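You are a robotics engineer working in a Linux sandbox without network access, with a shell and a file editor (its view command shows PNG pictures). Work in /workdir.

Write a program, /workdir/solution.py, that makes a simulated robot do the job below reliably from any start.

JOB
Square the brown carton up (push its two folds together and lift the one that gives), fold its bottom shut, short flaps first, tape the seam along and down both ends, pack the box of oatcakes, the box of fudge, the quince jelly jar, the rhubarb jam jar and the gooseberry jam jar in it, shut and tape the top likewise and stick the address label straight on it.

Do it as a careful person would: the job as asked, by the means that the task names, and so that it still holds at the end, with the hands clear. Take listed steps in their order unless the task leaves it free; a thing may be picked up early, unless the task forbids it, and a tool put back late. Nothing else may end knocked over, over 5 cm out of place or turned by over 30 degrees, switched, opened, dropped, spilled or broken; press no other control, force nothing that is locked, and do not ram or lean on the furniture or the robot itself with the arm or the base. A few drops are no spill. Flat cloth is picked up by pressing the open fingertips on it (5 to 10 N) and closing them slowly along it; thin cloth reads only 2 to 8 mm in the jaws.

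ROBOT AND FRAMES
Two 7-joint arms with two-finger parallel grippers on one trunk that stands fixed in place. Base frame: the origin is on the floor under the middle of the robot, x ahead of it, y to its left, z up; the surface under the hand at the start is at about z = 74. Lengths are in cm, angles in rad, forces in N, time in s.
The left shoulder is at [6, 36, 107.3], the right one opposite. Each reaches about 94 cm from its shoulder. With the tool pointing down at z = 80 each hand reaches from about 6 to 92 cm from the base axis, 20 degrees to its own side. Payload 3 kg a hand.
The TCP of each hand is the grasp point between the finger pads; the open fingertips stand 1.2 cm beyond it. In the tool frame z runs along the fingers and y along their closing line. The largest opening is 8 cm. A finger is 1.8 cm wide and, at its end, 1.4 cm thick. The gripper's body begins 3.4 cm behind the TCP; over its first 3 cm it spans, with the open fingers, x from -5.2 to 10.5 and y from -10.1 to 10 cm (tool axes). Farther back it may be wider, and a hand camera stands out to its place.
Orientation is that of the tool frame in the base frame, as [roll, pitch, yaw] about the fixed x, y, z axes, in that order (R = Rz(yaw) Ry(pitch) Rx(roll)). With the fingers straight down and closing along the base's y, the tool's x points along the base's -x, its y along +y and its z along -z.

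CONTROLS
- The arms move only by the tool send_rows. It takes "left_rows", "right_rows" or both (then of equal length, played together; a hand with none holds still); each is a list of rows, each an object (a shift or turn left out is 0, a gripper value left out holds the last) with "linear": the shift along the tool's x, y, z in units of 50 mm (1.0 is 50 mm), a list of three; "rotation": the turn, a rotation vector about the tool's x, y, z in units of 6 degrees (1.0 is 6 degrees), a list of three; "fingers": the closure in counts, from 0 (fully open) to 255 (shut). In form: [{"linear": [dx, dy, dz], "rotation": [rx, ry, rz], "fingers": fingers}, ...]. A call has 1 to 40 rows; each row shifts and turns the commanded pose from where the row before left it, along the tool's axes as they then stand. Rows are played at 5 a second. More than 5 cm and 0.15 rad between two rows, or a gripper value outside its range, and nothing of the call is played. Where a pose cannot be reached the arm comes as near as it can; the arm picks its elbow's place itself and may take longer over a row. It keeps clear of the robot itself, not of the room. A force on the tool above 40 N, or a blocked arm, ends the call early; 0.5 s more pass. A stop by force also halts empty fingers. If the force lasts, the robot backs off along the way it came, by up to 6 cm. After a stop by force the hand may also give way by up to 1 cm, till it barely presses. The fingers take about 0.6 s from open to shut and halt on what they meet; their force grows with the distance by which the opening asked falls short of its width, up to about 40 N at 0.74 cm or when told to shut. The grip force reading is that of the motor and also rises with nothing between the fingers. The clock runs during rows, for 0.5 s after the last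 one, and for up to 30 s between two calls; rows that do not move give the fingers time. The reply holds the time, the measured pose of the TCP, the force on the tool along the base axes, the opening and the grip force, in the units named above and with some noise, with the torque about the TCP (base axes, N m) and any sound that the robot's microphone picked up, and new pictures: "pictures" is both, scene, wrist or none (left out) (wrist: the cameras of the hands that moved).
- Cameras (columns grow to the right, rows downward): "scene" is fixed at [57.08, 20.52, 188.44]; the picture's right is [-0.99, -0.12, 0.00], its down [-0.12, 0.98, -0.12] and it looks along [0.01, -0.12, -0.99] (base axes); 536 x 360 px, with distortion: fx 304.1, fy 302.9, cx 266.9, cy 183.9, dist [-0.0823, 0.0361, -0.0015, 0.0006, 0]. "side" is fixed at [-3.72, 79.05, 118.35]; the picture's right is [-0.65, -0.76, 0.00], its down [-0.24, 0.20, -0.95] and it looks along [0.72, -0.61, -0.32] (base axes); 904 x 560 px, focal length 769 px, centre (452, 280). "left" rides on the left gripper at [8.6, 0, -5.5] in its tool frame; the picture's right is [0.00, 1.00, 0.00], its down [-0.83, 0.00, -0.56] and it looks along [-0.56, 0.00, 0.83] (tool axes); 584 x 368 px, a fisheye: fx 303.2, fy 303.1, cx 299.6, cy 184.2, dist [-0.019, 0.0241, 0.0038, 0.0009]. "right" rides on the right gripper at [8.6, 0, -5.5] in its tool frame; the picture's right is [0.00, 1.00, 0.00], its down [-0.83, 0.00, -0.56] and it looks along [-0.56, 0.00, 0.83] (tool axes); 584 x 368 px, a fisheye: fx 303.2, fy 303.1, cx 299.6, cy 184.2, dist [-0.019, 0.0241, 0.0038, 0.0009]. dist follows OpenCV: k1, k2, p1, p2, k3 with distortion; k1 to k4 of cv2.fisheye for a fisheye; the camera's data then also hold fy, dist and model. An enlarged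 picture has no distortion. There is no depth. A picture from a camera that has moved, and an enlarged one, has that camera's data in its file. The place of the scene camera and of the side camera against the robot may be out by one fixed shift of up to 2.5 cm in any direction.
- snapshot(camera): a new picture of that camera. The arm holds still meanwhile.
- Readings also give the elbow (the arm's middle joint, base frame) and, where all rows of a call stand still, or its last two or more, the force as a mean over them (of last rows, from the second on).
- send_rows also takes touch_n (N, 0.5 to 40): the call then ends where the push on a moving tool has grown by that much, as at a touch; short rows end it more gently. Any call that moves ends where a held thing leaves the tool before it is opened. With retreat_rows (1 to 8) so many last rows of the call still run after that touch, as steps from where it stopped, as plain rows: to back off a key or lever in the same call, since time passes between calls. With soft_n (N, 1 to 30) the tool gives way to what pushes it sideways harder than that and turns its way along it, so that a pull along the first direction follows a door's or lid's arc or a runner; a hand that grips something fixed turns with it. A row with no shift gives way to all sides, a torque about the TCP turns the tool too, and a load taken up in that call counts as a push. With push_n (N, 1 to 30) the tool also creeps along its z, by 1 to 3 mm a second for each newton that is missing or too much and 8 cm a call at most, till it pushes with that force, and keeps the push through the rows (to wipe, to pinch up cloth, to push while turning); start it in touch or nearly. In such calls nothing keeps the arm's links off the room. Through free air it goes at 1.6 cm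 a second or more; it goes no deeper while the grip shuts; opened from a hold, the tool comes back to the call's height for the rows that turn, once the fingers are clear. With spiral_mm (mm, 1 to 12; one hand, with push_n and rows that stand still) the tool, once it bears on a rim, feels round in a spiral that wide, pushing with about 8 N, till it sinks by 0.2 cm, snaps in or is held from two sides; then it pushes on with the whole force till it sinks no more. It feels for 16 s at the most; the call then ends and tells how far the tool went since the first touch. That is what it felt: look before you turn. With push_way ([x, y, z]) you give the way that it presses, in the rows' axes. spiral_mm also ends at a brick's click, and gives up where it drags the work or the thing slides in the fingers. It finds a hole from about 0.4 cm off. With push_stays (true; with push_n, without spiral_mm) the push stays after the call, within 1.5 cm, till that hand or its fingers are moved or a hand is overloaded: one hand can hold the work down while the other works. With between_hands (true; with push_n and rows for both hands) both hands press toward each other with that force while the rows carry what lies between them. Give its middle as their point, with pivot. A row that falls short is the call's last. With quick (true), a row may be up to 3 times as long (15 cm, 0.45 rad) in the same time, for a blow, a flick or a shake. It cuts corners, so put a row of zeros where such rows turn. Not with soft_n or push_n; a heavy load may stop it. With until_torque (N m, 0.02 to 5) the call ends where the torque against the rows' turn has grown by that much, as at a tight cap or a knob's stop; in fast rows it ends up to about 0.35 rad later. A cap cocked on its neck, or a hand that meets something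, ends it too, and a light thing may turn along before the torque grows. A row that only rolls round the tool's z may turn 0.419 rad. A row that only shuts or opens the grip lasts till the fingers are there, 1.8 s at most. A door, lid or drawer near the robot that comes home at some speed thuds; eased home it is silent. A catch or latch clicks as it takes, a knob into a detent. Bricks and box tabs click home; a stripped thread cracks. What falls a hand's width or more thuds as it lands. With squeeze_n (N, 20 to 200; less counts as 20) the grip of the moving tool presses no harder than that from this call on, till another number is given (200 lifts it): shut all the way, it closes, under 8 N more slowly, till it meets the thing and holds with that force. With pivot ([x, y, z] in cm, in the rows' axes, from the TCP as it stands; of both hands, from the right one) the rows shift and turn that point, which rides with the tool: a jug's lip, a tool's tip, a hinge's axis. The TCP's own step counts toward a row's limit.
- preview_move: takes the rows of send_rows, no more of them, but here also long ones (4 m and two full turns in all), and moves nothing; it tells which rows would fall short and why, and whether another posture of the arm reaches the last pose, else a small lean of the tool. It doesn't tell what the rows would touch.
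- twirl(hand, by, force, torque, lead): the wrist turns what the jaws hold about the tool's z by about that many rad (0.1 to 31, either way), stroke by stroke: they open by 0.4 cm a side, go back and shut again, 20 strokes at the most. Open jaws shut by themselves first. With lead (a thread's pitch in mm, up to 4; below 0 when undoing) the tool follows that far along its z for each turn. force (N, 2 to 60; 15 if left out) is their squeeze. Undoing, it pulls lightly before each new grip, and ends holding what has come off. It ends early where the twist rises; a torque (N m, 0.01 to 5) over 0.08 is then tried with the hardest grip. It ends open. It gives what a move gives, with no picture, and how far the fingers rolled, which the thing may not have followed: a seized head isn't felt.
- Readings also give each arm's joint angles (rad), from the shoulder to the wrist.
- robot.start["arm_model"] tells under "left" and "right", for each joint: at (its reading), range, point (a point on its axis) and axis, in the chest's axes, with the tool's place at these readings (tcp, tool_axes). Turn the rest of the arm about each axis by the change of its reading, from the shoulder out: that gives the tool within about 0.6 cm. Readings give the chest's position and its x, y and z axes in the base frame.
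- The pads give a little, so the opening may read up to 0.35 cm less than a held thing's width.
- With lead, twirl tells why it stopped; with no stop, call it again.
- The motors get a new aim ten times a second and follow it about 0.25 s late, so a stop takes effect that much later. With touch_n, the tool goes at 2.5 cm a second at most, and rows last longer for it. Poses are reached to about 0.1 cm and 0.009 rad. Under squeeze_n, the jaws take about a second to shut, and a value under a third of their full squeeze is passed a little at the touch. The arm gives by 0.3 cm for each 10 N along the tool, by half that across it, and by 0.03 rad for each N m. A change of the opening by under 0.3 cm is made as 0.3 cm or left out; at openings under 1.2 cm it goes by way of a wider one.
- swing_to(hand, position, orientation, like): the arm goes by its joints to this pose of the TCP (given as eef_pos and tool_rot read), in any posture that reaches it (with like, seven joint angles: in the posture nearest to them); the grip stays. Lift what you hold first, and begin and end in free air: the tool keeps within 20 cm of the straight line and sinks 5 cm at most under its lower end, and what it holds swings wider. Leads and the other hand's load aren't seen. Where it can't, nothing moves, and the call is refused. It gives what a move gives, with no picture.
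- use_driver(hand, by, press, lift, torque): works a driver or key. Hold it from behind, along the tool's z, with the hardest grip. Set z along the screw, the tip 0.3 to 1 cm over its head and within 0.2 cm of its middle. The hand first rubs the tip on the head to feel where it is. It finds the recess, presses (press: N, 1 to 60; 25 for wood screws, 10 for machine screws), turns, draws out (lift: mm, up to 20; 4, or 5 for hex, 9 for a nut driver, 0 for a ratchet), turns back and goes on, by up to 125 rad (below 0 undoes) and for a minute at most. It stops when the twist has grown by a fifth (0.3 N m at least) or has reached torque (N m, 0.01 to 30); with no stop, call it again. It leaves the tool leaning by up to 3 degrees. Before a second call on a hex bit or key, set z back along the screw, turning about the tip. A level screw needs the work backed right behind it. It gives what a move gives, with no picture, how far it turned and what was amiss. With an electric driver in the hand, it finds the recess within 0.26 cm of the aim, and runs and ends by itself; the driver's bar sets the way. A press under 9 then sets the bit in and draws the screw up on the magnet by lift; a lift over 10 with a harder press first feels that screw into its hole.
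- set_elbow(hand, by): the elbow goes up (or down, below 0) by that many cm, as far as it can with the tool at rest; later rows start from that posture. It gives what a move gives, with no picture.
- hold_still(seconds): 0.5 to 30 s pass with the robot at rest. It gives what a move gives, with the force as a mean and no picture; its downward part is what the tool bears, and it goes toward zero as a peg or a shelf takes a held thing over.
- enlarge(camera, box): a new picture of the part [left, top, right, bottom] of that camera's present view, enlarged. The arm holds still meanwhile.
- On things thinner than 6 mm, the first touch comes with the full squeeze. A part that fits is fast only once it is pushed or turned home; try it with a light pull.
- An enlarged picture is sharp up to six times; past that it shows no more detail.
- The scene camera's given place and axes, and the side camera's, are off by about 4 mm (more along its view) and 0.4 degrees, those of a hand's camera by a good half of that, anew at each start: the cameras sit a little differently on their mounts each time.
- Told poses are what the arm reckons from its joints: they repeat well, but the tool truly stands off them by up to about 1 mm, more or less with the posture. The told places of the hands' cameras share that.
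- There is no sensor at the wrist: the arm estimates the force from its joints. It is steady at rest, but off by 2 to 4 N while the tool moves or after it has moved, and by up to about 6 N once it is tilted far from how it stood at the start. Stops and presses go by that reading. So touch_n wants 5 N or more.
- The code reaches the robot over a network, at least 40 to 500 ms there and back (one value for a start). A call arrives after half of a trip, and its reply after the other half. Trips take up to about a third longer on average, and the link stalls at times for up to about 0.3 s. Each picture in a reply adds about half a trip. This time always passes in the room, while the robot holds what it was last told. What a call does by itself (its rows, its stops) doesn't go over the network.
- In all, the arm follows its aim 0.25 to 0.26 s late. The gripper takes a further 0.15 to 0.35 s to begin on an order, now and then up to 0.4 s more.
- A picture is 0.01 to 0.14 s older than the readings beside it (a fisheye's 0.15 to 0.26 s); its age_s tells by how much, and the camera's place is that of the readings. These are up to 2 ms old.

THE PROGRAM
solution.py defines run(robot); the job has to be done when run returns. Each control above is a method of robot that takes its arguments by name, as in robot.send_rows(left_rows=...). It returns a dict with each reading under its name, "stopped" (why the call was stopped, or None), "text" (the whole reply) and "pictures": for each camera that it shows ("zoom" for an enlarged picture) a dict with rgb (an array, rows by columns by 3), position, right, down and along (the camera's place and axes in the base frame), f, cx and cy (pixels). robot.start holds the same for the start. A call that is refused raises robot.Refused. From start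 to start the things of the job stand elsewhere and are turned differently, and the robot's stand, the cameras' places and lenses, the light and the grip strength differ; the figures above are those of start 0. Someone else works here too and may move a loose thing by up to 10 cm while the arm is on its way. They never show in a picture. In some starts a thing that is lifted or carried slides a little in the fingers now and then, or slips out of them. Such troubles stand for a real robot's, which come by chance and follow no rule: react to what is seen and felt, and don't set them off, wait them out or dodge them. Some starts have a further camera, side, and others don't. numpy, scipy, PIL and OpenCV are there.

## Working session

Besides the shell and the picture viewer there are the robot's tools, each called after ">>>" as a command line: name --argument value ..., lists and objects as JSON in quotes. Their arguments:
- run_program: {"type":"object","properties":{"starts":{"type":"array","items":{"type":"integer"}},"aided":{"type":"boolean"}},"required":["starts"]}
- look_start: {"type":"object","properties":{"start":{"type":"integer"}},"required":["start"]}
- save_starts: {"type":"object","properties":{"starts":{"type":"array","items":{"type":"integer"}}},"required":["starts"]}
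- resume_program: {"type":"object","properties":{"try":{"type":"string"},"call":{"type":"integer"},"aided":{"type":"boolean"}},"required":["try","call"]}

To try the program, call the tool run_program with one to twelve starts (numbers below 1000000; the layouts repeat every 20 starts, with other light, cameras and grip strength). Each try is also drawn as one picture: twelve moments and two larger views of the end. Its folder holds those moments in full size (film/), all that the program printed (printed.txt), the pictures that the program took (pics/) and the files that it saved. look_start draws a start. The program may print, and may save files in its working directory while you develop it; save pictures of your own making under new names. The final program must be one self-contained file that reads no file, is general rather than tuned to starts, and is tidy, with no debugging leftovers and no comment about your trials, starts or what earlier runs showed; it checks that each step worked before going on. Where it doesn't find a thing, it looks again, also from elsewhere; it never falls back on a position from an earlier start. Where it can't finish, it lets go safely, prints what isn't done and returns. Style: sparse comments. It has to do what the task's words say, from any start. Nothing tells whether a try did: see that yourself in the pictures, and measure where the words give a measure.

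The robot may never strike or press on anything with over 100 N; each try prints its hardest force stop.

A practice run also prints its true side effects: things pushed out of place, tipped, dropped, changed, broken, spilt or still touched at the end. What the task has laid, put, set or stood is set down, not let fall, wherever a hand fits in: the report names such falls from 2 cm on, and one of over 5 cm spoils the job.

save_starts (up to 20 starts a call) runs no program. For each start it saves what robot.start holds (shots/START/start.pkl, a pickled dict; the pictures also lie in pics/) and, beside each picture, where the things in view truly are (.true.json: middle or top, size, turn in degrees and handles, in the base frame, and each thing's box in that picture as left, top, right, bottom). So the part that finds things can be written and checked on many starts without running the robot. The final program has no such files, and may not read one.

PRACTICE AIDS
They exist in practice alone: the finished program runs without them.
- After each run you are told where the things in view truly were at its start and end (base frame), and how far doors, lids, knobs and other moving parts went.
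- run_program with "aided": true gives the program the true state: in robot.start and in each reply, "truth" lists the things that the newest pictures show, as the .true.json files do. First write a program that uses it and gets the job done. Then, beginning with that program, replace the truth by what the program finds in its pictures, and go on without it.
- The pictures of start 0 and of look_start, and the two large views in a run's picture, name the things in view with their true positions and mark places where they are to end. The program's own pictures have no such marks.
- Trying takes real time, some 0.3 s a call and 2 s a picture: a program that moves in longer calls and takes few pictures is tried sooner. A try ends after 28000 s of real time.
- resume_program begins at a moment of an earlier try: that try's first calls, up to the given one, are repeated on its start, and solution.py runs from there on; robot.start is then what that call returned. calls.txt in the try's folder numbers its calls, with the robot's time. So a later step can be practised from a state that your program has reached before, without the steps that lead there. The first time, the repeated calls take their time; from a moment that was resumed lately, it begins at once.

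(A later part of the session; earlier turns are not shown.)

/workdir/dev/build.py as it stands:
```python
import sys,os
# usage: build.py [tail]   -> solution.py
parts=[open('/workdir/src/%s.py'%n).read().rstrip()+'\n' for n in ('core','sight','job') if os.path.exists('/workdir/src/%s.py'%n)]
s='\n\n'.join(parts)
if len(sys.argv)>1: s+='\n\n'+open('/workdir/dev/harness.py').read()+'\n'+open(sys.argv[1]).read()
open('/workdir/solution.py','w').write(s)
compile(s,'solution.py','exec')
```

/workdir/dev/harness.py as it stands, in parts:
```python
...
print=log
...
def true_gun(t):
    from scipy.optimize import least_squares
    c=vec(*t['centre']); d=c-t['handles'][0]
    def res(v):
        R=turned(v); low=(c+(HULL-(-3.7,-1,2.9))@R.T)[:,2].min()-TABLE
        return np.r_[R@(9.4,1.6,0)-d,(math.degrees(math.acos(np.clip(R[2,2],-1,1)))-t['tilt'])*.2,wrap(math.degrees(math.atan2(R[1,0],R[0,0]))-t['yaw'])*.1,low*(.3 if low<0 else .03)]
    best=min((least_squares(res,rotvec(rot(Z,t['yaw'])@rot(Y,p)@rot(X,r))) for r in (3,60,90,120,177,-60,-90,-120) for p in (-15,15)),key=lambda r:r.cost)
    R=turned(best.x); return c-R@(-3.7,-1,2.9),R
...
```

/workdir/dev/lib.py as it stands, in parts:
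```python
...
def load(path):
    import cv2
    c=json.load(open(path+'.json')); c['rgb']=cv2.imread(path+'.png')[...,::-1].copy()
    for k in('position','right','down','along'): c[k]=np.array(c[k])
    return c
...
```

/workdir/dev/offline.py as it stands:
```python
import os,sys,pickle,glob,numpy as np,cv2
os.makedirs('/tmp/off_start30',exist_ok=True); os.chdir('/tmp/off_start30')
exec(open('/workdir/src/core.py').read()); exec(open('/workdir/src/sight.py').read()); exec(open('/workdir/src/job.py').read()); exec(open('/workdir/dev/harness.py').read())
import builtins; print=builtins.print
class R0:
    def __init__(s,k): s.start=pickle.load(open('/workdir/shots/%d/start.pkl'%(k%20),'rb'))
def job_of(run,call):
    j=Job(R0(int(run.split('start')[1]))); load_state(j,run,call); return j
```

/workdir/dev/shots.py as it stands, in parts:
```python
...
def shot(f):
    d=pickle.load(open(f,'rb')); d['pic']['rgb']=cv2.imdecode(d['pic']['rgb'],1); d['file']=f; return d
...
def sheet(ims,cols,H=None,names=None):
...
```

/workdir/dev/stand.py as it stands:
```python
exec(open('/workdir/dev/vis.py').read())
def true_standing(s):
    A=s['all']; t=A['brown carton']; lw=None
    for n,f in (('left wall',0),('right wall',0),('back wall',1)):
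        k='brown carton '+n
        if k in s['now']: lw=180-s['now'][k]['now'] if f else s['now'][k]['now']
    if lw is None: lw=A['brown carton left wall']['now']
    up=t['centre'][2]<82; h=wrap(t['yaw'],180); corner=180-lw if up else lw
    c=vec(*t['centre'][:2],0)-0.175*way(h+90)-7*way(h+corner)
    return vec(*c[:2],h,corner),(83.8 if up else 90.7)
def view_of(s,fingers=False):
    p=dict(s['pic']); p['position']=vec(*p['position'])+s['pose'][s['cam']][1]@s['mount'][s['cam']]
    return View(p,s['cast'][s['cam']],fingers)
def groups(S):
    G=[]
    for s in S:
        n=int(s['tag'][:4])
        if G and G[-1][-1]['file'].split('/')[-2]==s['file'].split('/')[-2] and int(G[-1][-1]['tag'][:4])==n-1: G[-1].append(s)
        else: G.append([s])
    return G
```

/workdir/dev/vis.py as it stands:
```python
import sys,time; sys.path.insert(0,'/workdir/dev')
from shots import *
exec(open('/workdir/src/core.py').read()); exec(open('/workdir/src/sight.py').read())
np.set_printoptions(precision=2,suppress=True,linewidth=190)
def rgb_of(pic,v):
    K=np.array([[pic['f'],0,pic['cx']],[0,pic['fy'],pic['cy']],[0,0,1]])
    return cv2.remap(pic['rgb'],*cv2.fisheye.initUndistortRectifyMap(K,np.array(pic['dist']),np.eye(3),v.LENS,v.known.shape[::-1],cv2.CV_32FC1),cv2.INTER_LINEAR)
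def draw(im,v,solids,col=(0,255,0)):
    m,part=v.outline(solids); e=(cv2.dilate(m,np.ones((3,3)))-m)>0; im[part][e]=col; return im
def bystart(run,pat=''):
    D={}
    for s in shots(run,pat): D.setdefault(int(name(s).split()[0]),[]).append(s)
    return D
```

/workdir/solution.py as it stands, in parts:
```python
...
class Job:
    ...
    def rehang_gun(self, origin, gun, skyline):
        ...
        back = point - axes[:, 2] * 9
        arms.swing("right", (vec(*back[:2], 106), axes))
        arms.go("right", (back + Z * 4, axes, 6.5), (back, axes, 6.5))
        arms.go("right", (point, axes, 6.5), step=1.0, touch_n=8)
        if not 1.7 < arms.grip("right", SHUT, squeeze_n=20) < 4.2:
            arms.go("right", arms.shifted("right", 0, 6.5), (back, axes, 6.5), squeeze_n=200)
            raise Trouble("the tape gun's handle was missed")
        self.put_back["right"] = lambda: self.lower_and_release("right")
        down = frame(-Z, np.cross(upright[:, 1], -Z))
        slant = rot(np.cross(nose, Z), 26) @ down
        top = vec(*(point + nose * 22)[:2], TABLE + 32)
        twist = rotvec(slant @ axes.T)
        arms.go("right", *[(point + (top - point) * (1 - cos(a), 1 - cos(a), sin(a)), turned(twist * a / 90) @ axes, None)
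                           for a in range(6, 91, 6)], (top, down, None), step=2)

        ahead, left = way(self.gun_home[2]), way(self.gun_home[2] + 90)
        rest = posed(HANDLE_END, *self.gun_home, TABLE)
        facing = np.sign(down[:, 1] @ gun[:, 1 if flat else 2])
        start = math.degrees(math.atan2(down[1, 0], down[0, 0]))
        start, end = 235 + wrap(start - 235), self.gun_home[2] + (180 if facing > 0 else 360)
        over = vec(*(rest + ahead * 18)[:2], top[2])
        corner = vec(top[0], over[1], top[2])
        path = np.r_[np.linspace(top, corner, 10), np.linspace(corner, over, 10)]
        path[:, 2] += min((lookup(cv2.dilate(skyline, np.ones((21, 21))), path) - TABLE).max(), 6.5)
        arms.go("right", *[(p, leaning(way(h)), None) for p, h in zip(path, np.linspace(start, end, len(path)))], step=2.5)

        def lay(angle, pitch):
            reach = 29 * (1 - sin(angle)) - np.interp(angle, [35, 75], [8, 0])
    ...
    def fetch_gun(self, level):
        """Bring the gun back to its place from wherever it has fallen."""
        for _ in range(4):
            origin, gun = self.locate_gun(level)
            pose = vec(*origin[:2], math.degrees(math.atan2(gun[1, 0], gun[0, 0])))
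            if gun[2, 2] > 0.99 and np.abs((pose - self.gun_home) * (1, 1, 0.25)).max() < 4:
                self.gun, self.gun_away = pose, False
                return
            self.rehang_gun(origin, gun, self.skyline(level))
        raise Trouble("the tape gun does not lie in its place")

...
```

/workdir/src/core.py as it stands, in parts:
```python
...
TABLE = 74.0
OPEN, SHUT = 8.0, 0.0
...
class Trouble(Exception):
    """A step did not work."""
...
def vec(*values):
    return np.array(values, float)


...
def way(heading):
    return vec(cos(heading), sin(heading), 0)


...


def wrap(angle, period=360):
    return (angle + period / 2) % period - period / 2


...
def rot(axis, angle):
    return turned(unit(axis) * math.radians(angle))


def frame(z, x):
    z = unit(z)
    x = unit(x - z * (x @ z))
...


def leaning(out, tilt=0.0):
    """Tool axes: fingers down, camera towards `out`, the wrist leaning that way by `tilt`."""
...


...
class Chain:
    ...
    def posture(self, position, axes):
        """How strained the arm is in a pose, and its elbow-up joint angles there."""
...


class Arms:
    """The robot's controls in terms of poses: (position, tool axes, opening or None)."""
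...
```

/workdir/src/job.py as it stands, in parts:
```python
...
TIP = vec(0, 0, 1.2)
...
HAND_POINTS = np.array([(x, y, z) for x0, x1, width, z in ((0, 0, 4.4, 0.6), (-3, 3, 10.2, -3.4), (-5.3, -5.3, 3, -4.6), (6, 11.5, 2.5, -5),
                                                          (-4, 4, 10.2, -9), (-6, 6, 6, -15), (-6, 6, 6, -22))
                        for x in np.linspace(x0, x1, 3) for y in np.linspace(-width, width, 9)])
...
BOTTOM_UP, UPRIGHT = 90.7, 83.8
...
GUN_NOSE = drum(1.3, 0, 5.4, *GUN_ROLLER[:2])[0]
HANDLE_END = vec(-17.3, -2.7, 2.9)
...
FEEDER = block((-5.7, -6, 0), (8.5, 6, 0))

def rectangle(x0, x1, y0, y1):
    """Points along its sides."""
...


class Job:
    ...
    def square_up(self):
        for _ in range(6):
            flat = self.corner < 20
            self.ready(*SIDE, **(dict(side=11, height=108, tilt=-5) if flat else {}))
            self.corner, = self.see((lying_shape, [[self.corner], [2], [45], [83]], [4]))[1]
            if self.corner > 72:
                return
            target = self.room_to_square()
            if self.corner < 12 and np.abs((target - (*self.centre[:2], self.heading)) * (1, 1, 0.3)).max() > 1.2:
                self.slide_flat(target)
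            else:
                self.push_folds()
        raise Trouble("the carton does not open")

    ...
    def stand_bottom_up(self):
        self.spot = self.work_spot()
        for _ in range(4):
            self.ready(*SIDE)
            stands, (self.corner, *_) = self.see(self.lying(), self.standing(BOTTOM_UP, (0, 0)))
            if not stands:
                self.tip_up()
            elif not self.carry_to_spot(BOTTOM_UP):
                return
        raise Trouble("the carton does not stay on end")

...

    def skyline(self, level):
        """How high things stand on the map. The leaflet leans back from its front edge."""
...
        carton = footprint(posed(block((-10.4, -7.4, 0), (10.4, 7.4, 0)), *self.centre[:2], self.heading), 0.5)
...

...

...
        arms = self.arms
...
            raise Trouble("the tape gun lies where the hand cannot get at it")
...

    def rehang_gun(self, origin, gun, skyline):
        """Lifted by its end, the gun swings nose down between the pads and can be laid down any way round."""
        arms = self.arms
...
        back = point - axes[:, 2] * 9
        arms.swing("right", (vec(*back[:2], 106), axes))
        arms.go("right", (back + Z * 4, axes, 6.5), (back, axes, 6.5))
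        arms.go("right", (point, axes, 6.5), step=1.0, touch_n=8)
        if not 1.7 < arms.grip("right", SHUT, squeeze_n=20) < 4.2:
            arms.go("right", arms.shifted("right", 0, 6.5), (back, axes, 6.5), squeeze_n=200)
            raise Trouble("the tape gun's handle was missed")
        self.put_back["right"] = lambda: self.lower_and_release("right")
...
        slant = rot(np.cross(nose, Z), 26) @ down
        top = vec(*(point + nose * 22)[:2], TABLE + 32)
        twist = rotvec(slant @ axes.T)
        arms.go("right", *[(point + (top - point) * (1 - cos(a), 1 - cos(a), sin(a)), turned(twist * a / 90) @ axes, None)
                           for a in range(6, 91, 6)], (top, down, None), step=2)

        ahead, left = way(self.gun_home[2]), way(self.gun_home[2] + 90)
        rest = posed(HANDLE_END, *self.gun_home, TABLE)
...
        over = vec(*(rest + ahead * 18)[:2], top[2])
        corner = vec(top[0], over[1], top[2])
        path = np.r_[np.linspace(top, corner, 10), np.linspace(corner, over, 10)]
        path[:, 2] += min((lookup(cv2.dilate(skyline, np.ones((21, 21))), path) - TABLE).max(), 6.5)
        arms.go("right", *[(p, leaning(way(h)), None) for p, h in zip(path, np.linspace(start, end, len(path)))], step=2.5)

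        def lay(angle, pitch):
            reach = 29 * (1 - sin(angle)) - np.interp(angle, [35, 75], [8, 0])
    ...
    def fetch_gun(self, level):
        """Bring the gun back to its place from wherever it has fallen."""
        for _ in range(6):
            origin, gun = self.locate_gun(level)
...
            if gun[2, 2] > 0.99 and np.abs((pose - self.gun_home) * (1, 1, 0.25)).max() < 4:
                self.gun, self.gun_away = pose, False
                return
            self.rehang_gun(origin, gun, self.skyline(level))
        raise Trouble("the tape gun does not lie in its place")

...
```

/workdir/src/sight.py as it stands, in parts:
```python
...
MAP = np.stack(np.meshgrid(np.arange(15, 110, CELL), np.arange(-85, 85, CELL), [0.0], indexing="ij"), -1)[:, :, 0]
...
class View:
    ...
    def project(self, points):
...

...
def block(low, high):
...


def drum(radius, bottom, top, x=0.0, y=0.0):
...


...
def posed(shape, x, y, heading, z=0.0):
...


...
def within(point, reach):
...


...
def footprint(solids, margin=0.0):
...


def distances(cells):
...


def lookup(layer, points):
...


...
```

View /tmp/m.png

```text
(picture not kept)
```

```bash
cd /workdir && python3 - <<'E'
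s=open('/workdir/src/job.py').read()
a=s.index('    def skyline(self, level):'); b=s.index('    def rehang_gun(')
s=s[:a]+'''    def skyline(self, level):
        """How high things stand on the map. The leaflet leans back from its front edge."""
        feeder = footprint(posed(FEEDER, *self.label), 0.5)
        goods = (self.to_tall < 0.7) & (MAP[..., 1] > self.spot[1])
        leaflet = (self.to_any < 0.7) & (MAP[..., 0] > self.edge + 30) & (distances(feeder) > 3) & ~within(self.gun_home, 14)
        leaflet = np.minimum(np.cumsum(np.maximum.accumulate(leaflet, 0), 0), 27)
        carton = footprint(posed(block((-10.4, -7.4, 0), (10.4, 7.4, 0)), *self.centre[:2], self.heading), 0.5)
        return TABLE + np.max([7.6 * (feeder | goods), leaflet, (level + 5 - TABLE) * carton], 0)

    def clear_axes(self, points, choices, skyline):
        """Of the choices (cost, tool axes), the cheapest that is clear of everything and within reach at the points, or None."""
        def clear(axes):
            hand = np.array(points)[:, None] + HAND_POINTS @ axes.T
            return (hand[..., 2] - lookup(skyline, hand)).min() > 0.2
        choices = sorted((c for c in choices if clear(c[1])), key=lambda c: c[0])[:20]
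        choices = [(cost + self.arms.chains["right"].posture(points[0], axes)[0], axes) for cost, axes in choices]
        return min((c for c in choices if c[0] < 4), key=lambda c: c[0], default=(0, None))[1]

    def drag_gun(self, origin, gun, skyline):
        """Press on the roll and slide the gun to where there is room for the hand around the end of its handle."""
        arms = self.arms
        roll, end, body = origin + gun[:, 2] * 2.9, origin + gun @ HANDLE_END, origin + GUN_BODY @ gun.T
        free = skyline < TABLE + 1
        room = distances(~free) - distances(free)
        shifts = np.array([(x, y, 0) for x in range(-26, 16, 2) for y in range(-24, 25, 2)], float)
        hand = end + posed(rectangle(-4, 4, -10, 10), 0, 0, heading_of(gun))
        gaps = [lookup(room, shifts[:, None] + hand).min(1), lookup(room, shifts[:, None] + body).min(1), roll[0] + shifts[:, 0] - self.edge - 7]
        gaps += [lookup(room, shifts[:, None] * t + body).min(1) + 2 for t in (0.3, 0.6)]
        shift = shifts[np.argmax(np.minimum(np.min(gaps, 0), 3) - 0.03 * np.linalg.norm(shifts, axis=1))]
        top = roll + Z * min(2.9 / max(abs(gun[2, 2]), 0.1), 5.6) + TIP
        choices = [(abs(tilt) / 20, leaning(way(h), tilt)) for h in range(90, 361, 30) for tilt in (0, 12, -12, 25, -25)]
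        axes = self.clear_axes([top + shift * t for t in (0, 0.5, 1)], choices, skyline)
        if axes is None:
            raise Trouble("the tape gun lies where the hand cannot get at it")
        arms.swing("right", (vec(*top[:2], 106), axes))
        arms.go("right", (top + Z * 3, axes, SHUT))
        arms.go("right", (top - Z * 2.5, axes, SHUT), step=0.3, touch_n=7)
        arms.go("right", arms.shifted("right", -Z * 0.15), arms.shifted("right", shift - Z * 0.15), step=0.5, touch_n=18)
        arms.go("right", arms.shifted("right", Z * 22))

'''+s[b:]
a=s.index('    def rehang_gun('); b=s.index('        back = point - axes[:, 2] * 9')
s=s[:a]+'''    def rehang_gun(self, origin, gun, skyline):
        """Lifted by its end, the gun swings nose down between the pads and can be laid down any way round."""
        arms = self.arms
        flat, nose = abs(gun[2, 2]) > 0.7, way(heading_of(gun))
        closing = gun[:, 1 if flat else 2]
        point = np.maximum(origin + gun @ HANDLE_END, (0, -99, TABLE + 1.8))
        choices = [(abs(pitch) / 60 + abs(twist) / 20 + abs(roll) / 20,
                    frame(sign * closing, -Z)[:, [1, 2, 0]] @ rot(Y, pitch) @ rot(Z, twist) @ rot(X, roll))
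                   for sign, pitch, twist, roll in product((1, -1), range(-30, 31, 15), (0, -12, 12), (0, -12, 12))]
        axes = self.clear_axes([point], choices, skyline)
        if axes is None:
            return self.drag_gun(origin, gun, skyline)
'''+s[b:]
s=s.replace("down = frame(-Z, np.cross(upright[:, 1], -Z))","down = leaning(nose * np.sign(axes[:, 0] @ nose))")
s=s.replace("facing = np.sign(down[:, 1] @ gun[:, 1 if flat else 2])\n        start = math.degrees(math.atan2(down[1, 0], down[0, 0]))\n        start, end = 235 + wrap(start - 235), self.gun_home[2] + (180 if facing > 0 else 360)","start, end = 235 + wrap(heading_of(down) - 235), self.gun_home[2] + (180 if down[:, 1] @ closing > 0 else 360)")
s=s.replace("pose = vec(*origin[:2], math.degrees(math.atan2(gun[1, 0], gun[0, 0])))","pose = vec(*origin[:2], heading_of(gun))")
s=s.replace('''        for _ in range(4):
            origin, gun = self.locate_gun(level)''','''        for _ in range(6):
            origin, gun = self.locate_gun(level)''')
s=s.replace("HANDLE_END = vec(-17.3, -2.7, 2.9)\n","HANDLE_END = vec(-17.3, -2.7, 2.9)\nGUN_BODY = np.r_[drum(5.4, 0, 5.4)[0], GUN_NOSE, np.linspace((-19, -2.7, 2.9), (-6, -2.7, 2.9), 6)]\n")
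open('/workdir/src/job.py','w').write(s)
c=open('/workdir/src/core.py').read()
c=c.replace('''def wrap(angle, period=360):''','''def heading_of(axes):
    return math.degrees(math.atan2(axes[1, 0], axes[0, 0]))


def wrap(angle, period=360):''')
open('/workdir/src/core.py','w').write(c)
E
sed -n '/def rehang_gun/,/def tape(/p' src/job.py
cat > /tmp/a.py <<'E'
exec(open('/workdir/dev/offline.py').read())
j=job_of('070_start30',170)
s=pickle.load(open('/workdir/runs/070_start30/shot_005_0174_truth_locate_right.pkl','rb'))
o,R=true_gun(s['all']['red tape gun']); sk=j.skyline(BOTTOM_UP)
class A:
    chains=j.arms.chains; aim=j.arms.aim
    def swing(s,h,p): print('swing',p[0],heading_of(p[1]),p[1][:,2]); s.aim[h]=p[:2]
    def go(s,h,*P,**k):
        print('go',P[0][0],P[-1][0],round(heading_of(P[-1][1])),P[-1][1][:,2],len(P),round(max(s.chains[h].posture(*p[:2])[0] for p in P[::3]+P[-1:]),1)); s.aim[h]=P[-1][:2]
    def grip(s,*a,**k): return 2.1
    shifted=Arms.shifted
j.arms=A(); t=time.time()
j.rehang_gun(o,R,sk); print(time.time()-t)
j.rehang_gun(o+(-14,2,0),R,sk); print(time.time()-t)
E
python3 /tmp/a.py
```

```text
    def rehang_gun(self, origin, gun, skyline):
        """Lifted by its end, the gun swings nose down between the pads and can be laid down any way round."""
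        arms = self.arms
        flat, nose = abs(gun[2, 2]) > 0.7, way(heading_of(gun))
        closing = gun[:, 1 if flat else 2]
        point = np.maximum(origin + gun @ HANDLE_END, (0, -99, TABLE + 1.8))
        choices = [(abs(pitch) / 60 + abs(twist) / 20 + abs(roll) / 20,
                    frame(sign * closing, -Z)[:, [1, 2, 0]] @ rot(Y, pitch) @ rot(Z, twist) @ rot(X, roll))
                   for sign, pitch, twist, roll in product((1, -1), range(-30, 31, 15), (0, -12, 12), (0, -12, 12))]
        axes = self.clear_axes([point], choices, skyline)
        if axes is None:
            return self.drag_gun(origin, gun, skyline)
        back = point - axes[:, 2] * 9
        arms.swing("right", (vec(*back[:2], 106), axes))
        arms.go("right", (back + Z * 4, axes, 6.5), (back, axes, 6.5))
        arms.go("right", (point, axes, 6.5), step=1.0, touch_n=8)
        if not 1.7 < arms.grip("right", SHUT, squeeze_n=20) < 4.2:
            arms.go("right", arms.shifted("right", 0, 6.5), (back, axes, 6.5), squeeze_n=200)
            raise Trouble("the tape gun's handle was missed")
        self.put_back["right"] = lambda: self.lower_and_release("right")
        down = leaning(nose * np.sign(axes[:, 0] @ nose))
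        slant = rot(np.cross(nose, Z), 26) @ down
        top = vec(*(point + nose * 22)[:2], TABLE + 32)
        twist = rotvec(slant @ axes.T)
        arms.go("right", *[(point + (top - point) * (1 - cos(a), 1 - cos(a), sin(a)), turned(twist * a / 90) @ axes, None)
                           for a in range(6, 91, 6)], (top, down, None), step=2)

        ahead, left = way(self.gun_home[2]), way(self.gun_home[2] + 90)
        rest = posed(HANDLE_END, *self.gun_home, TABLE)
        start, end = 235 + wrap(heading_of(down) - 235), self.gun_home[2] + (180 if down[:, 1] @ closing > 0 else 360)
        over = vec(*(rest + ahead * 18)[:2], top[2])
        corner = vec(top[0], over[1], top[2])
        path = np.r_[np.linspace(top, corner, 10), np.linspace(corner, over, 10)]
        path[:, 2] += min((lookup(cv2.dilate(skyline, np.ones((21, 21))), path) - TABLE).max(), 6.5)
        arms.go("right", *[(p, leaning(way(h)), None) for p, h in zip(path, np.linspace(start, end, len(path)))], step=2.5)

        def lay(angle, pitch):
            reach = 29 * (1 - sin(angle)) - np.interp(angle, [35, 75], [8, 0])
            height = (29 + np.interp(angle, [10, 60], [0.8, 0])) * cos(angle) + 3 * sin(angle) + np.interp(angle, [60, 90], [0, 1.4])
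            return vec(*(rest + ahead * reach)[:2], TABLE + height), rot(left, -pitch) @ leaning(way(end)), None
        last = 90 if flat else 72
        arms.go("right", (lay(8, 0)[0] + Z * 2, *lay(8, 28)[1:]), *[lay(a, np.interp(a, [25, 70], [28, 0])) for a in np.linspace(8, last, 14)], step=1.5)
        if not flat:
            arms.go("right", (vec(*(rest + left * 2.5 - ahead * 3)[:2], TABLE + 8.5), rot(ahead, 58) @ leaning(way(end)), None))
        self.release("right", OPEN)
        arms.go("right", arms.shifted("right", -arms.aim["right"][1][:, 2] * 5), arms.shifted("right", Z * 24), squeeze_n=200)

    def fetch_gun(self, level):
        """Bring the gun back to its place from wherever it has fallen."""
        for _ in range(6):
            origin, gun = self.locate_gun(level)
            pose = vec(*origin[:2], heading_of(gun))
            if gun[2, 2] > 0.99 and np.abs((pose - self.gun_home) * (1, 1, 0.25)).max() < 4:
                self.gun, self.gun_away = pose, False
                return
            self.rehang_gun(origin, gun, self.skyline(level))
        raise Trouble("the tape gun does not lie in its place")

    def tape(self, level):
swing [ 67.83 -23.53 106.  ] -90.00000000000001 [ 0.  0. -1.]
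go [ 67.83 -23.53  84.06] [ 67.83 -23.53  84.06] -90 [ 0.  0. -1.] 1 0.0
go [ 67.83 -23.53  78.56] [ 67.83 -23.53  78.56] -90 [ 0.  0. -1.] 1 0.0
go [ 67.83 -23.53  78.41] [ 47.83 -15.53  78.41] -90 [ 0.  0. -1.] 2 0.0
go [ 47.83 -15.53 100.41] [ 47.83 -15.53 100.41] -90 [ 0.  0. -1.] 1 0.0
1.0395712852478027
swing [ 58.39 -33.98 106.  ] -79.97439845962917 [ 0.04 -0.48 -0.88]
go [ 58.39 -33.98  87.74] [ 58.39 -33.98  83.74] -80 [ 0.04 -0.48 -0.88] 2 0.0
go [ 58.74 -38.31  75.85] [ 58.74 -38.31  75.85] -80 [ 0.04 -0.48 -0.88] 1 0.0
go [ 58.69 -38.2   79.01] [ 49.38 -18.4  106.  ] -65 [-0.  0. -1.] 16 0.0
go [ 49.38 -18.4  106.  ] [ 61.94 -36.07 106.  ] 1 [-0. -0. -1.] 20 0.1
go [ 60.91 -36.08 105.93] [ 43.95 -36.25  78.4 ] 1 [ 0.  0. -1.] 15 0.1
go [ 43.95 -36.25  83.4 ] [ 43.95 -36.25 102.4 ] 1 [ 0.  0. -1.] 2 0.1
2.2854349613189697
```

```bash
cd /workdir && python3 dev/build.py /tmp/t.py && echo ok
```

```text
ok
```

>>> resume_program --try "runs/069_start30" --call 152 --aided true

```text
start 30: the program ran to its end; ended at 821 s after 227 calls; force stops 0; side effects: none; picture: runs/071_start30/film.png
truly, at the start (base frame, cm): brown carton middle [50.5, -1.3, 74.2], turned -94.0 degrees; box of oatcakes middle [65.4, 41.2, 77.4], turned -73.0 degrees; brown carton inside top [46.3, -1.0, 81.3], turned -94.0 degrees; box of fudge middle [59.1, 31.9, 77.1], turned -73.0 degrees; quince jelly jar middle [46.0, 37.8, 77.5], turned -73.0 degrees; rhubarb jam jar middle [49.7, 29.5, 77.5], turned -73.0 degrees; gooseberry jam jar middle [54.6, 40.5, 77.5], turned -73.0 degrees; address label middle [55.2, -48.4, 81.5], turned -92.0 degrees; brown carton back top flap middle [57.8, -15.8, 75.1], turned to 0.0 degrees (shut 90.0, open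 0.0); brown carton back wall middle [49.5, -15.2, 75.1], turned to 178.0 degrees (shut 90.0, open 0.0); preserves tray middle [56.4, 36.4, 74.5], turned -73.0 degrees; brown carton back bottom flap middle [41.1, -14.6, 75.1], turned to 0.0 degrees (shut 90.0, open 0.0); brown carton front top flap middle [58.8, -1.9, 74.2], turned to 0.0 degrees (shut 90.0, open 0.0); brown carton right bottom flap middle [41.3, -17.7, 74.4], turned to -0.0 degrees (shut 90.0, open 0.0); brown carton left top flap middle [58.6, 1.1, 74.8], turned to 0.0 degrees (shut 90.0, open 0.0); brown carton left wall middle [50.7, 1.7, 74.8], turned to 2.0 degrees (shut 90.0, open 0.0)
truly, at the end (base frame, cm): brown carton middle [52.4, 13.6, 85.9], turned -168.0 degrees; box of oatcakes middle [65.4, 41.2, 77.4], turned -73.0 degrees; brown carton inside top [53.8, 6.6, 90.1], turned -168.0 degrees; box of fudge middle [59.1, 31.9, 77.1], turned -73.0 degrees; quince jelly jar middle [46.0, 37.8, 77.5], turned -73.0 degrees; rhubarb jam jar middle [49.7, 29.5, 77.5], turned -73.0 degrees; gooseberry jam jar middle [54.6, 40.5, 77.5], turned -73.0 degrees; address label middle [55.2, -48.4, 81.5], turned -92.0 degrees; brown carton front bottom flap middle [53.1, 10.1, 90.7], turned to 90.3 degrees (shut 90.0, open 0.0); brown carton left bottom flap middle [60.0, 8.0, 90.3], turned to 90.0 degrees (shut 90.0, open 0.0); brown carton back bottom flap middle [53.9, 2.9, 90.7], turned to 90.3 degrees (shut 90.0, open 0.0); brown carton right bottom flap middle [47.1, 5.0, 90.3], turned to 90.0 degrees (shut 90.0, open 0.0); brown carton left wall middle [63.5, 8.6, 85.9], turned to 87.3 degrees (shut 90.0, open 0.0); brown carton back wall middle [54.7, -0.6, 85.9], turned to 92.7 degrees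 (shut 90.0, open 0.0); brown carton right wall middle [43.6, 4.4, 85.9], turned to 87.3 degrees (shut 90.0, open 0.0); brown carton front top flap middle [52.4, 13.5, 77.5], turned to 1.1 degrees (shut 90.0, open 0.0)
truly, parts that move: brown carton back top flap turns from 90 (shut) to 0 (open) degrees: 0 at the start, 0 to 1.4 on the way, 1.4 at the end; brown carton back wall turns from 90 (shut) to 0 (open) degrees: 178 at the start, 92.7 to 178 on the way, 92.7 at the end; brown carton back bottom flap turns from 90 (shut) to 0 (open) degrees: 0 at the start, 0 to 90.3 on the way, 90.3 at the end; brown carton front top flap turns from 90 (shut) to 0 (open) degrees: 0 at the start, 0 to 1.1 on the way, 1.1 at the end; brown carton right bottom flap turns from 90 (shut) to 0 (open) degrees: -0 at the start, -0 to 90 on the way, 90 at the end; brown carton left top flap turns from 90 (shut) to 0 (open) degrees: 0 at the start, 0 to 0.1 on the way, 0.1 at the end; brown carton left wall turns from 90 (shut) to 0 (open) degrees: 2 at the start, 2 to 87.3 on the way, 87.3 at the end; brown carton left bottom flap turns from 90 (shut) to 0 (open) degrees: 90 at the start, 90 to 90 on the way, 90 at the end
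```

```bash
cd /workdir; grep -E "DROP|GUNPOSE|RETRY|FAILED|thud|drag_gun|rehang|stopped|REFUSED" runs/071_start30/log.txt | cut -c1-200 | head -90
```

```text
#168 release:666 t=322 R[ 66.9 -16.  112.5] F[0 0 0] w4.49 heard: thud
DROP 1
GUNPOSE gun [ 70.9 -13.3  79.3] head -166 slope -37 roll -90 -166.0 90 carton [57.9, 8.9, 85.9] 90
#179 drag_gun:1154 t=342 R[ 71.6 -16.1 106. ] F[ 0 -1  1] w4.49
#180 drag_gun:1155 t=344 R[ 71.6 -16.2  89.1] F[-1 -2  1] w0.00
#181 drag_gun:1156 t=347 R[ 71.6 -16.3  86.8] F[-1 -1  1] w0.00 stopped in row 10 (right hand): the force on the tool changed by as much as was asked; the commanded pose now lies on the row's line, as
#182 drag_gun:1157 t=356 R[ 52.9 -20.7  86.8] F[0 0 2] w0.00
#183 drag_gun:1157 t=360 R[ 45.7 -22.3  86.8] F[ 0 -1  0] w0.00
#184 drag_gun:1158 t=362 R[ 45.8 -22.3 108.7] F[ 0 -1  0] w0.00
GUNPOSE gun [ 71.1 -13.3  79.3] head -166 slope -35 roll -90 -166.0 90 carton [57.9, 8.9, 85.9] 90
#193 drag_gun:1154 t=376 R[ 71.8 -16.  106.1] F[ 0 -3  2] w0.00
#194 drag_gun:1155 t=378 R[ 71.8 -16.1  89.1] F[0 0 2] w0.00
#195 drag_gun:1156 t=381 R[ 71.9 -16.1  86.5] F[0 0 1] w0.00 stopped in row 11 (right hand): the force on the tool changed by as much as was asked; the commanded pose now lies on the row's line, as fa
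#196 drag_gun:1157 t=390 R[ 52.7 -18.9  86.3] F[-1  0  1] w0.00
#197 drag_gun:1157 t=393 R[ 45.8 -19.8  86.4] F[ 0 -1  1] w0.00
#198 drag_gun:1158 t=395 R[ 45.9 -20.  108.4] F[ 0 -2  0] w0.00
GUNPOSE gun [ 71.3 -13.2  79.3] head -166 slope -34 roll -90 -166.0 90 carton [57.9, 8.9, 85.9] 90
#207 drag_gun:1154 t=408 R[ 72. -16. 106.] F[ 0 -1  1] w0.00
#208 drag_gun:1155 t=410 R[ 72.  -16.1  89.1] F[0 0 1] w0.00
#209 drag_gun:1156 t=414 R[ 72.  -16.1  86. ] F[-1 -1  2] w0.00 stopped in row 14 (right hand): the force on the tool changed by as much as was asked; the commanded pose now lies on the row's line, as
#210 drag_gun:1157 t=422 R[ 52.8 -19.1  85.8] F[ 0 -2  0] w0.00
#211 drag_gun:1157 t=426 R[ 46.  -20.2  85.9] F[ 0 -1  2] w0.00
#212 drag_gun:1158 t=428 R[ 46.1 -20.1 107.9] F[-1 -1  0] w0.00
GUNPOSE gun [ 69.7 -13.5  79.2] head -165 slope -28 roll -90 -165.0 90 carton [57.9, 8.9, 85.9] 90
#221 drag_gun:1154 t=441 R[ 70.5 -16.3 106.1] F[ 1 -1 -1] w0.00
#222 drag_gun:1155 t=443 R[ 70.5 -16.3  89. ] F[ 0 -1  2] w0.00
#223 drag_gun:1156 t=446 R[ 70.4 -16.4  85.7] F[ 0 -1  1] w0.00 stopped in row 14 (right hand): the force on the tool changed by as much as was asked; the commanded pose now lies on the row's line, as
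#224 drag_gun:1157 t=455 R[ 51.8 -20.8  85.6] F[ 1 -1  2] w0.00
#225 drag_gun:1157 t=459 R[ 44.6 -22.5  85.6] F[ 0 -2  2] w0.00
#226 drag_gun:1158 t=461 R[ 44.6 -22.4 107.6] F[-1  0  1] w0.00
GUNPOSE gun [ 65.5 -14.5  79.3] head -164 slope -13 roll -90 -164.0 90 carton [57.9, 8.9, 85.9] 90
#235 drag_gun:1154 t=474 R[ 66.2 -17.3 106. ] F[ 0 -2  1] w0.00
#236 drag_gun:1155 t=476 R[ 66.2 -17.4  89.1] F[ 0 -1  2] w0.00
#237 drag_gun:1156 t=479 R[ 66.3 -17.4  86. ] F[-1 -2  2] w0.00 stopped in row 12 (right hand): the force on the tool changed by as much as was asked; the commanded pose now lies on the row's line, as
#238 drag_gun:1157 t=488 R[ 47.5 -22.5  85.8] F[0 0 1] w0.00
#239 drag_gun:1157 t=490 R[ 44.2 -23.4  85.9] F[ 0 -2  0] w0.00
#240 drag_gun:1158 t=492 R[ 44.1 -23.4 107.9] F[-1 -1  0] w0.00
GUNPOSE gun [ 65.5 -14.6  79.3] head -164 slope -13 roll -90 -164.0 90 carton [57.9, 8.9, 85.9] 90
#249 drag_gun:1154 t=506 R[ 66.3 -17.4 106. ] F[ 1 -2  2] w0.00
#250 drag_gun:1155 t=508 R[ 66.3 -17.4  89.1] F[-1  0  2] w0.00
#251 drag_gun:1156 t=512 R[ 66.4 -17.3  86. ] F[-1 -1  1] w0.00 stopped in row 13 (right hand): the force on the tool changed by as much as was asked; the commanded pose now lies on the row's line, as
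#252 drag_gun:1157 t=520 R[ 47.7 -22.4  85.9] F[-1 -1  2] w0.00
#253 drag_gun:1157 t=523 R[ 44.3 -23.4  85.9] F[0 0 2] w0.00
#254 drag_gun:1158 t=525 R[ 44.2 -23.3 107.9] F[ 0 -1  1] w0.00
RETRY Trouble('the tape gun does not lie in its place') [('fetch_gun', 1216)] [423 0.001 0.05] [176 0.000 0.01]
GUNPOSE gun [ 65.5 -14.6  79.3] head -164 slope -13 roll -90 -164.0 90 carton [57.9, 8.9, 85.9] 90
#263 drag_gun:1154 t=537 R[ 66.3 -17.4 106. ] F[-1 -1  1] w0.00
#264 drag_gun:1155 t=540 R[ 66.4 -17.3  89.2] F[-1 -2  3] w0.00
#265 drag_gun:1156 t=543 R[ 66.4 -17.3  86. ] F[ 0 -1  2] w0.00 stopped in row 14 (right hand): the force on the tool changed by as much as was asked; the commanded pose now lies on the row's line, as
#266 drag_gun:1157 t=552 R[ 47.8 -22.5  85.7] F[ 1 -1  1] w0.00
#267 drag_gun:1157 t=554 R[ 44.4 -23.3  85.7] F[1 0 2] w0.00
#268 drag_gun:1158 t=556 R[ 44.4 -23.4 107.7] F[-1 -2  0] w0.00
GUNPOSE gun [ 64.3 -14.8  79.2] head -164 slope -26 roll -90 -164.0 90 carton [57.9, 8.9, 85.9] 90
#277 rehang_gun:1173 t=570 R[ 76.6 -14.3 106. ] F[ 0 -1  1] w0.00
#278 rehang_gun:1174 t=571 R[ 76.7 -14.3  98. ] F[-1  1  1] w6.53
#279 rehang_gun:1175 t=575 R[ 78.9 -13.6  89.3] F[-1  0  3] w6.53
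#280 rehang_gun:1176 t=577 R[ 78.9 -13.7  89.3] F[-1  1  2] w3.41
#281 rehang_gun:1184 t=584 R[ 57.7 -19.7 105.9] F[-1 -2 -3] w3.38
#282 rehang_gun:1194 t=592 R[ 62. -36. 106.] F[ 0  0 -2] w3.38
#283 rehang_gun:1201 t=599 R[ 44.7 -36.1  86.3] F[-2  0  3] w3.38
#284 rehang_gun:1203 t=604 R[ 40.8 -33.5  82.4] F[-1  0 -2] w3.41 q3=-2.0
#286 rehang_gun:1205 t=608 R[ 40.8 -33.7 106.4] F[ 1 -1  1] w7.97 q3=-1.3
GUNPOSE gun [ 58.3 -28.1  74. ] head 6 slope 0 roll 0 5.0 0 carton [57.9, 8.9, 85.9] 90
#295 rehang_gun:1173 t=625 R[ 41.3 -32.5 106. ] F[0 0 0] w7.97
#296 rehang_gun:1174 t=628 R[ 41.3 -32.5  85.9] F[ 0 -1  1] w6.48
#297 rehang_gun:1175 t=632 R[ 41.1 -32.5  76.9] F[-1  0  2] w6.48
#298 rehang_gun:1176 t=634 R[ 41.1 -32.5  76.9] F[-2  0  2] w2.21
#299 rehang_gun:1184 t=642 R[ 63.2 -30.4 105.9] F[-1 -2 -3] w2.21
#300 rehang_gun:1194 t=647 R[ 62.  -36.1 106. ] F[ 0 -1 -3] w2.21
#301 rehang_gun:1201 t=655 R[ 43.8 -36.2  78.4] F[-1  0  0] w2.21
#303 rehang_gun:1205 t=659 R[ 43.9 -36.2 102.4] F[1 1 1] w7.99
GUNPOSE gun [ 62.1 -33.2  74. ] head 1 slope -0 roll 0 1.0 0 carton [57.9, 8.9, 85.9] 90
DROP 0
GUNPOSE gun [ 59.6 -17.   74. ] head 153 slope -0 roll 0 152.0 0 carton [57.9, 8.9, 85.9] 90
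#331 drag_gun:1154 t=706 R[ 59.6 -17.  106. ] F[ 0 -3  0] w4.49
#332 drag_gun:1155 t=710 R[ 59.6 -17.   84. ] F[-1 -1  1] w0.00
#333 drag_gun:1156 t=713 R[ 59.6 -17.   81. ] F[-1 -1  1] w0.00 stopped in row 12 (right hand): the force on the tool changed by as much as was asked; the commanded pose now lies on the row's line, as
#334 drag_gun:1157 t=719 R[ 47.8 -22.9  81. ] F[1 1 6] w0.00
#335 drag_gun:1158 t=721 R[ 47.6 -23.  102.9] F[0 0 0] w0.00
GUNPOSE gun [ 47.7 -22.8  74. ] head 152 slope 0 roll -0 152.0 0 carton [57.9, 8.9, 85.9] 90
#344 rehang_gun:1173 t=736 R[ 64.2 -28.3 106. ] F[-1 -2  1] w0.00
#345 rehang_gun:1174 t=739 R[ 64.4 -28.3  86. ] F[-2 -1  0] w6.46
#346 rehang_gun:1175 t=743 R[ 64.4 -28.4  76.9] F[0 0 1] w6.46
#347 rehang_gun:1176 t=746 R[ 64.4 -28.4  76.9] F[0 0 1] w2.21
#348 rehang_gun:1184 t=753 R[ 44.7 -18.3 105.9] F[ 0 -1 -4] w2.21
#349 rehang_gun:1194 t=762 R[ 62.  -36.1 106. ] F[-1 -1 -4] w2.18
#350 rehang_gun:1201 t=769 R[ 44.  -36.3  78.3] F[-2 -1  5] w2.21
#352 rehang_gun:1205 t=774 R[ 43.9 -36.3 102.3] F[-1  0  0] w7.99
GUNPOSE gun [ 62.6 -33.2  74. ] head 1 slope -0 roll 0 1.0 0 carton [57.9, 8.9, 85.9] 90
#372 release:666 t=810 R[ 68.  -12.2 112.6] F[0 0 1] w4.49 | [52.4, 13.6, 85.9] -168.0/90 heard: thud
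```

```bash
cd /workdir && tail -12 runs/071_start30/log.txt | cut -c1-260; python3 - <<'E'
import pickle,cv2,glob,numpy as np
fs=sorted(glob.glob('runs/071_start30/shot_*truth_locate_right*'))
print(len(fs)); fs=[fs[i] for i in (0,1,2,12,14,-1)]
ims=[cv2.imdecode(pickle.load(open(f,'rb'))['pic']['rgb'],1)[:,:,::-1] for f in fs]
cv2.imwrite('/tmp/m.png',cv2.resize(np.vstack([np.hstack(ims[:3]),np.hstack(ims[3:])]),None,fx=.8,fy=.8,interpolation=cv2.INTER_AREA))
E
```

```text
#366 take_gun:1099 t=799 R[ 55.  -36.1  78.3] F[ 0 -1  2] w2.18
#368 take_gun:1103 t=803 R[ 66.8 -34.8  97.9] F[-2  1 -4] w2.18
#369 drops:1728 t=805 R[ 66.9 -16.  112.6] F[-1  0 -3] w2.18
#370 drops:1728 t=807 R[ 68.  -12.2 112.5] F[-1  0 -4] w2.18
#371 drops:1729 t=808
#372 release:666 t=810 R[ 68.  -12.2 112.6] F[0 0 1] w4.49 | [52.4, 13.6, 85.9] -168.0/90 heard: thud
#373 drops:1730 t=812
DROP 2
#374 drops:1731 t=813 R[ 67.8 -20.2 114.8] F[-1  0  0] w4.49
#375 truth_locate:1710 t=816 R[ 56.5 -24.  118. ] F[ 0 -1  1] w4.49
#376 truth_locate:1710 t=820 L[ 56.5  23.9 118. ] F[2 0 0] w7.99
FAILED KeyError('red tape gun') [('drops', 1733), ('persist', 698), ('<lambda>', 1733), ('fetch_gun', 1210), ('truth_locate', 1713)]
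36
```

View /tmp/m.png

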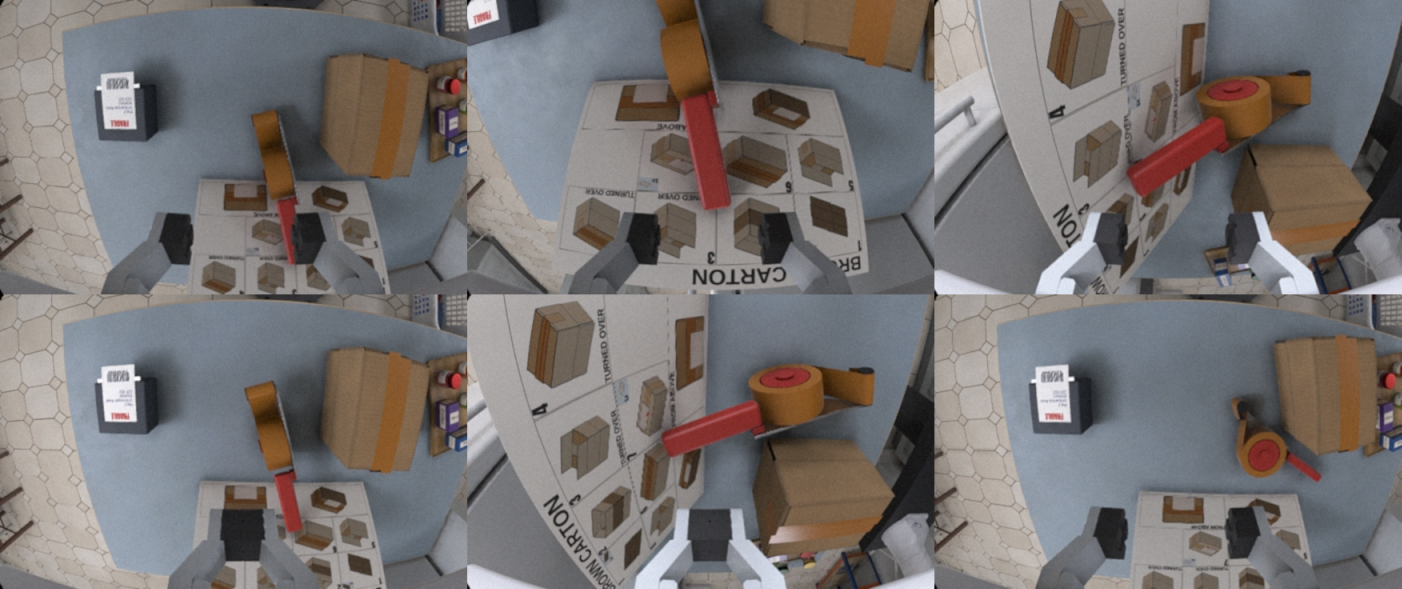

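```bash
cd /workdir && cat > /tmp/a.py <<'E'
exec(open('/workdir/dev/stand.py').read())
TABLE=74
h=open('/workdir/dev/harness.py').read(); exec(h[h.index('HULL='):])
out=[]
for f,zs in (('070_start30/shot_007_0178_truth_locate_right',(0.0,)),('070_start30/shot_006_0176_truth_locate_right',(0.0,)),('070_start30/shot_002_0159_take_gun_right',(0.3,5.3))):
    s=shot('/workdir/runs/'+f+'.pkl'); v=view_of(s,True); im=rgb_of(s['pic'],v); o,R=true_gun(s['all']['red tape gun'])
    for z in zs:
        G=np.stack(np.meshgrid(np.arange(-21,14,.05),np.arange(7,-9,-.05),[z]),-1)[:,:,0]
        at=v.project(o+G@R.T).astype(np.float32); w=cv2.remap(im,at[...,0],at[...,1],cv2.INTER_LINEAR)
        for x in range(-20,14,5): w[::4,int((x+21)*20)]=(0,255,0)
        for y in range(-5,7,5): w[int((7-y)*20),::4]=(0,255,0)
        out.append(w)
sheet(out,2)
E
python3 /tmp/a.py
```

```text
(no output)
```

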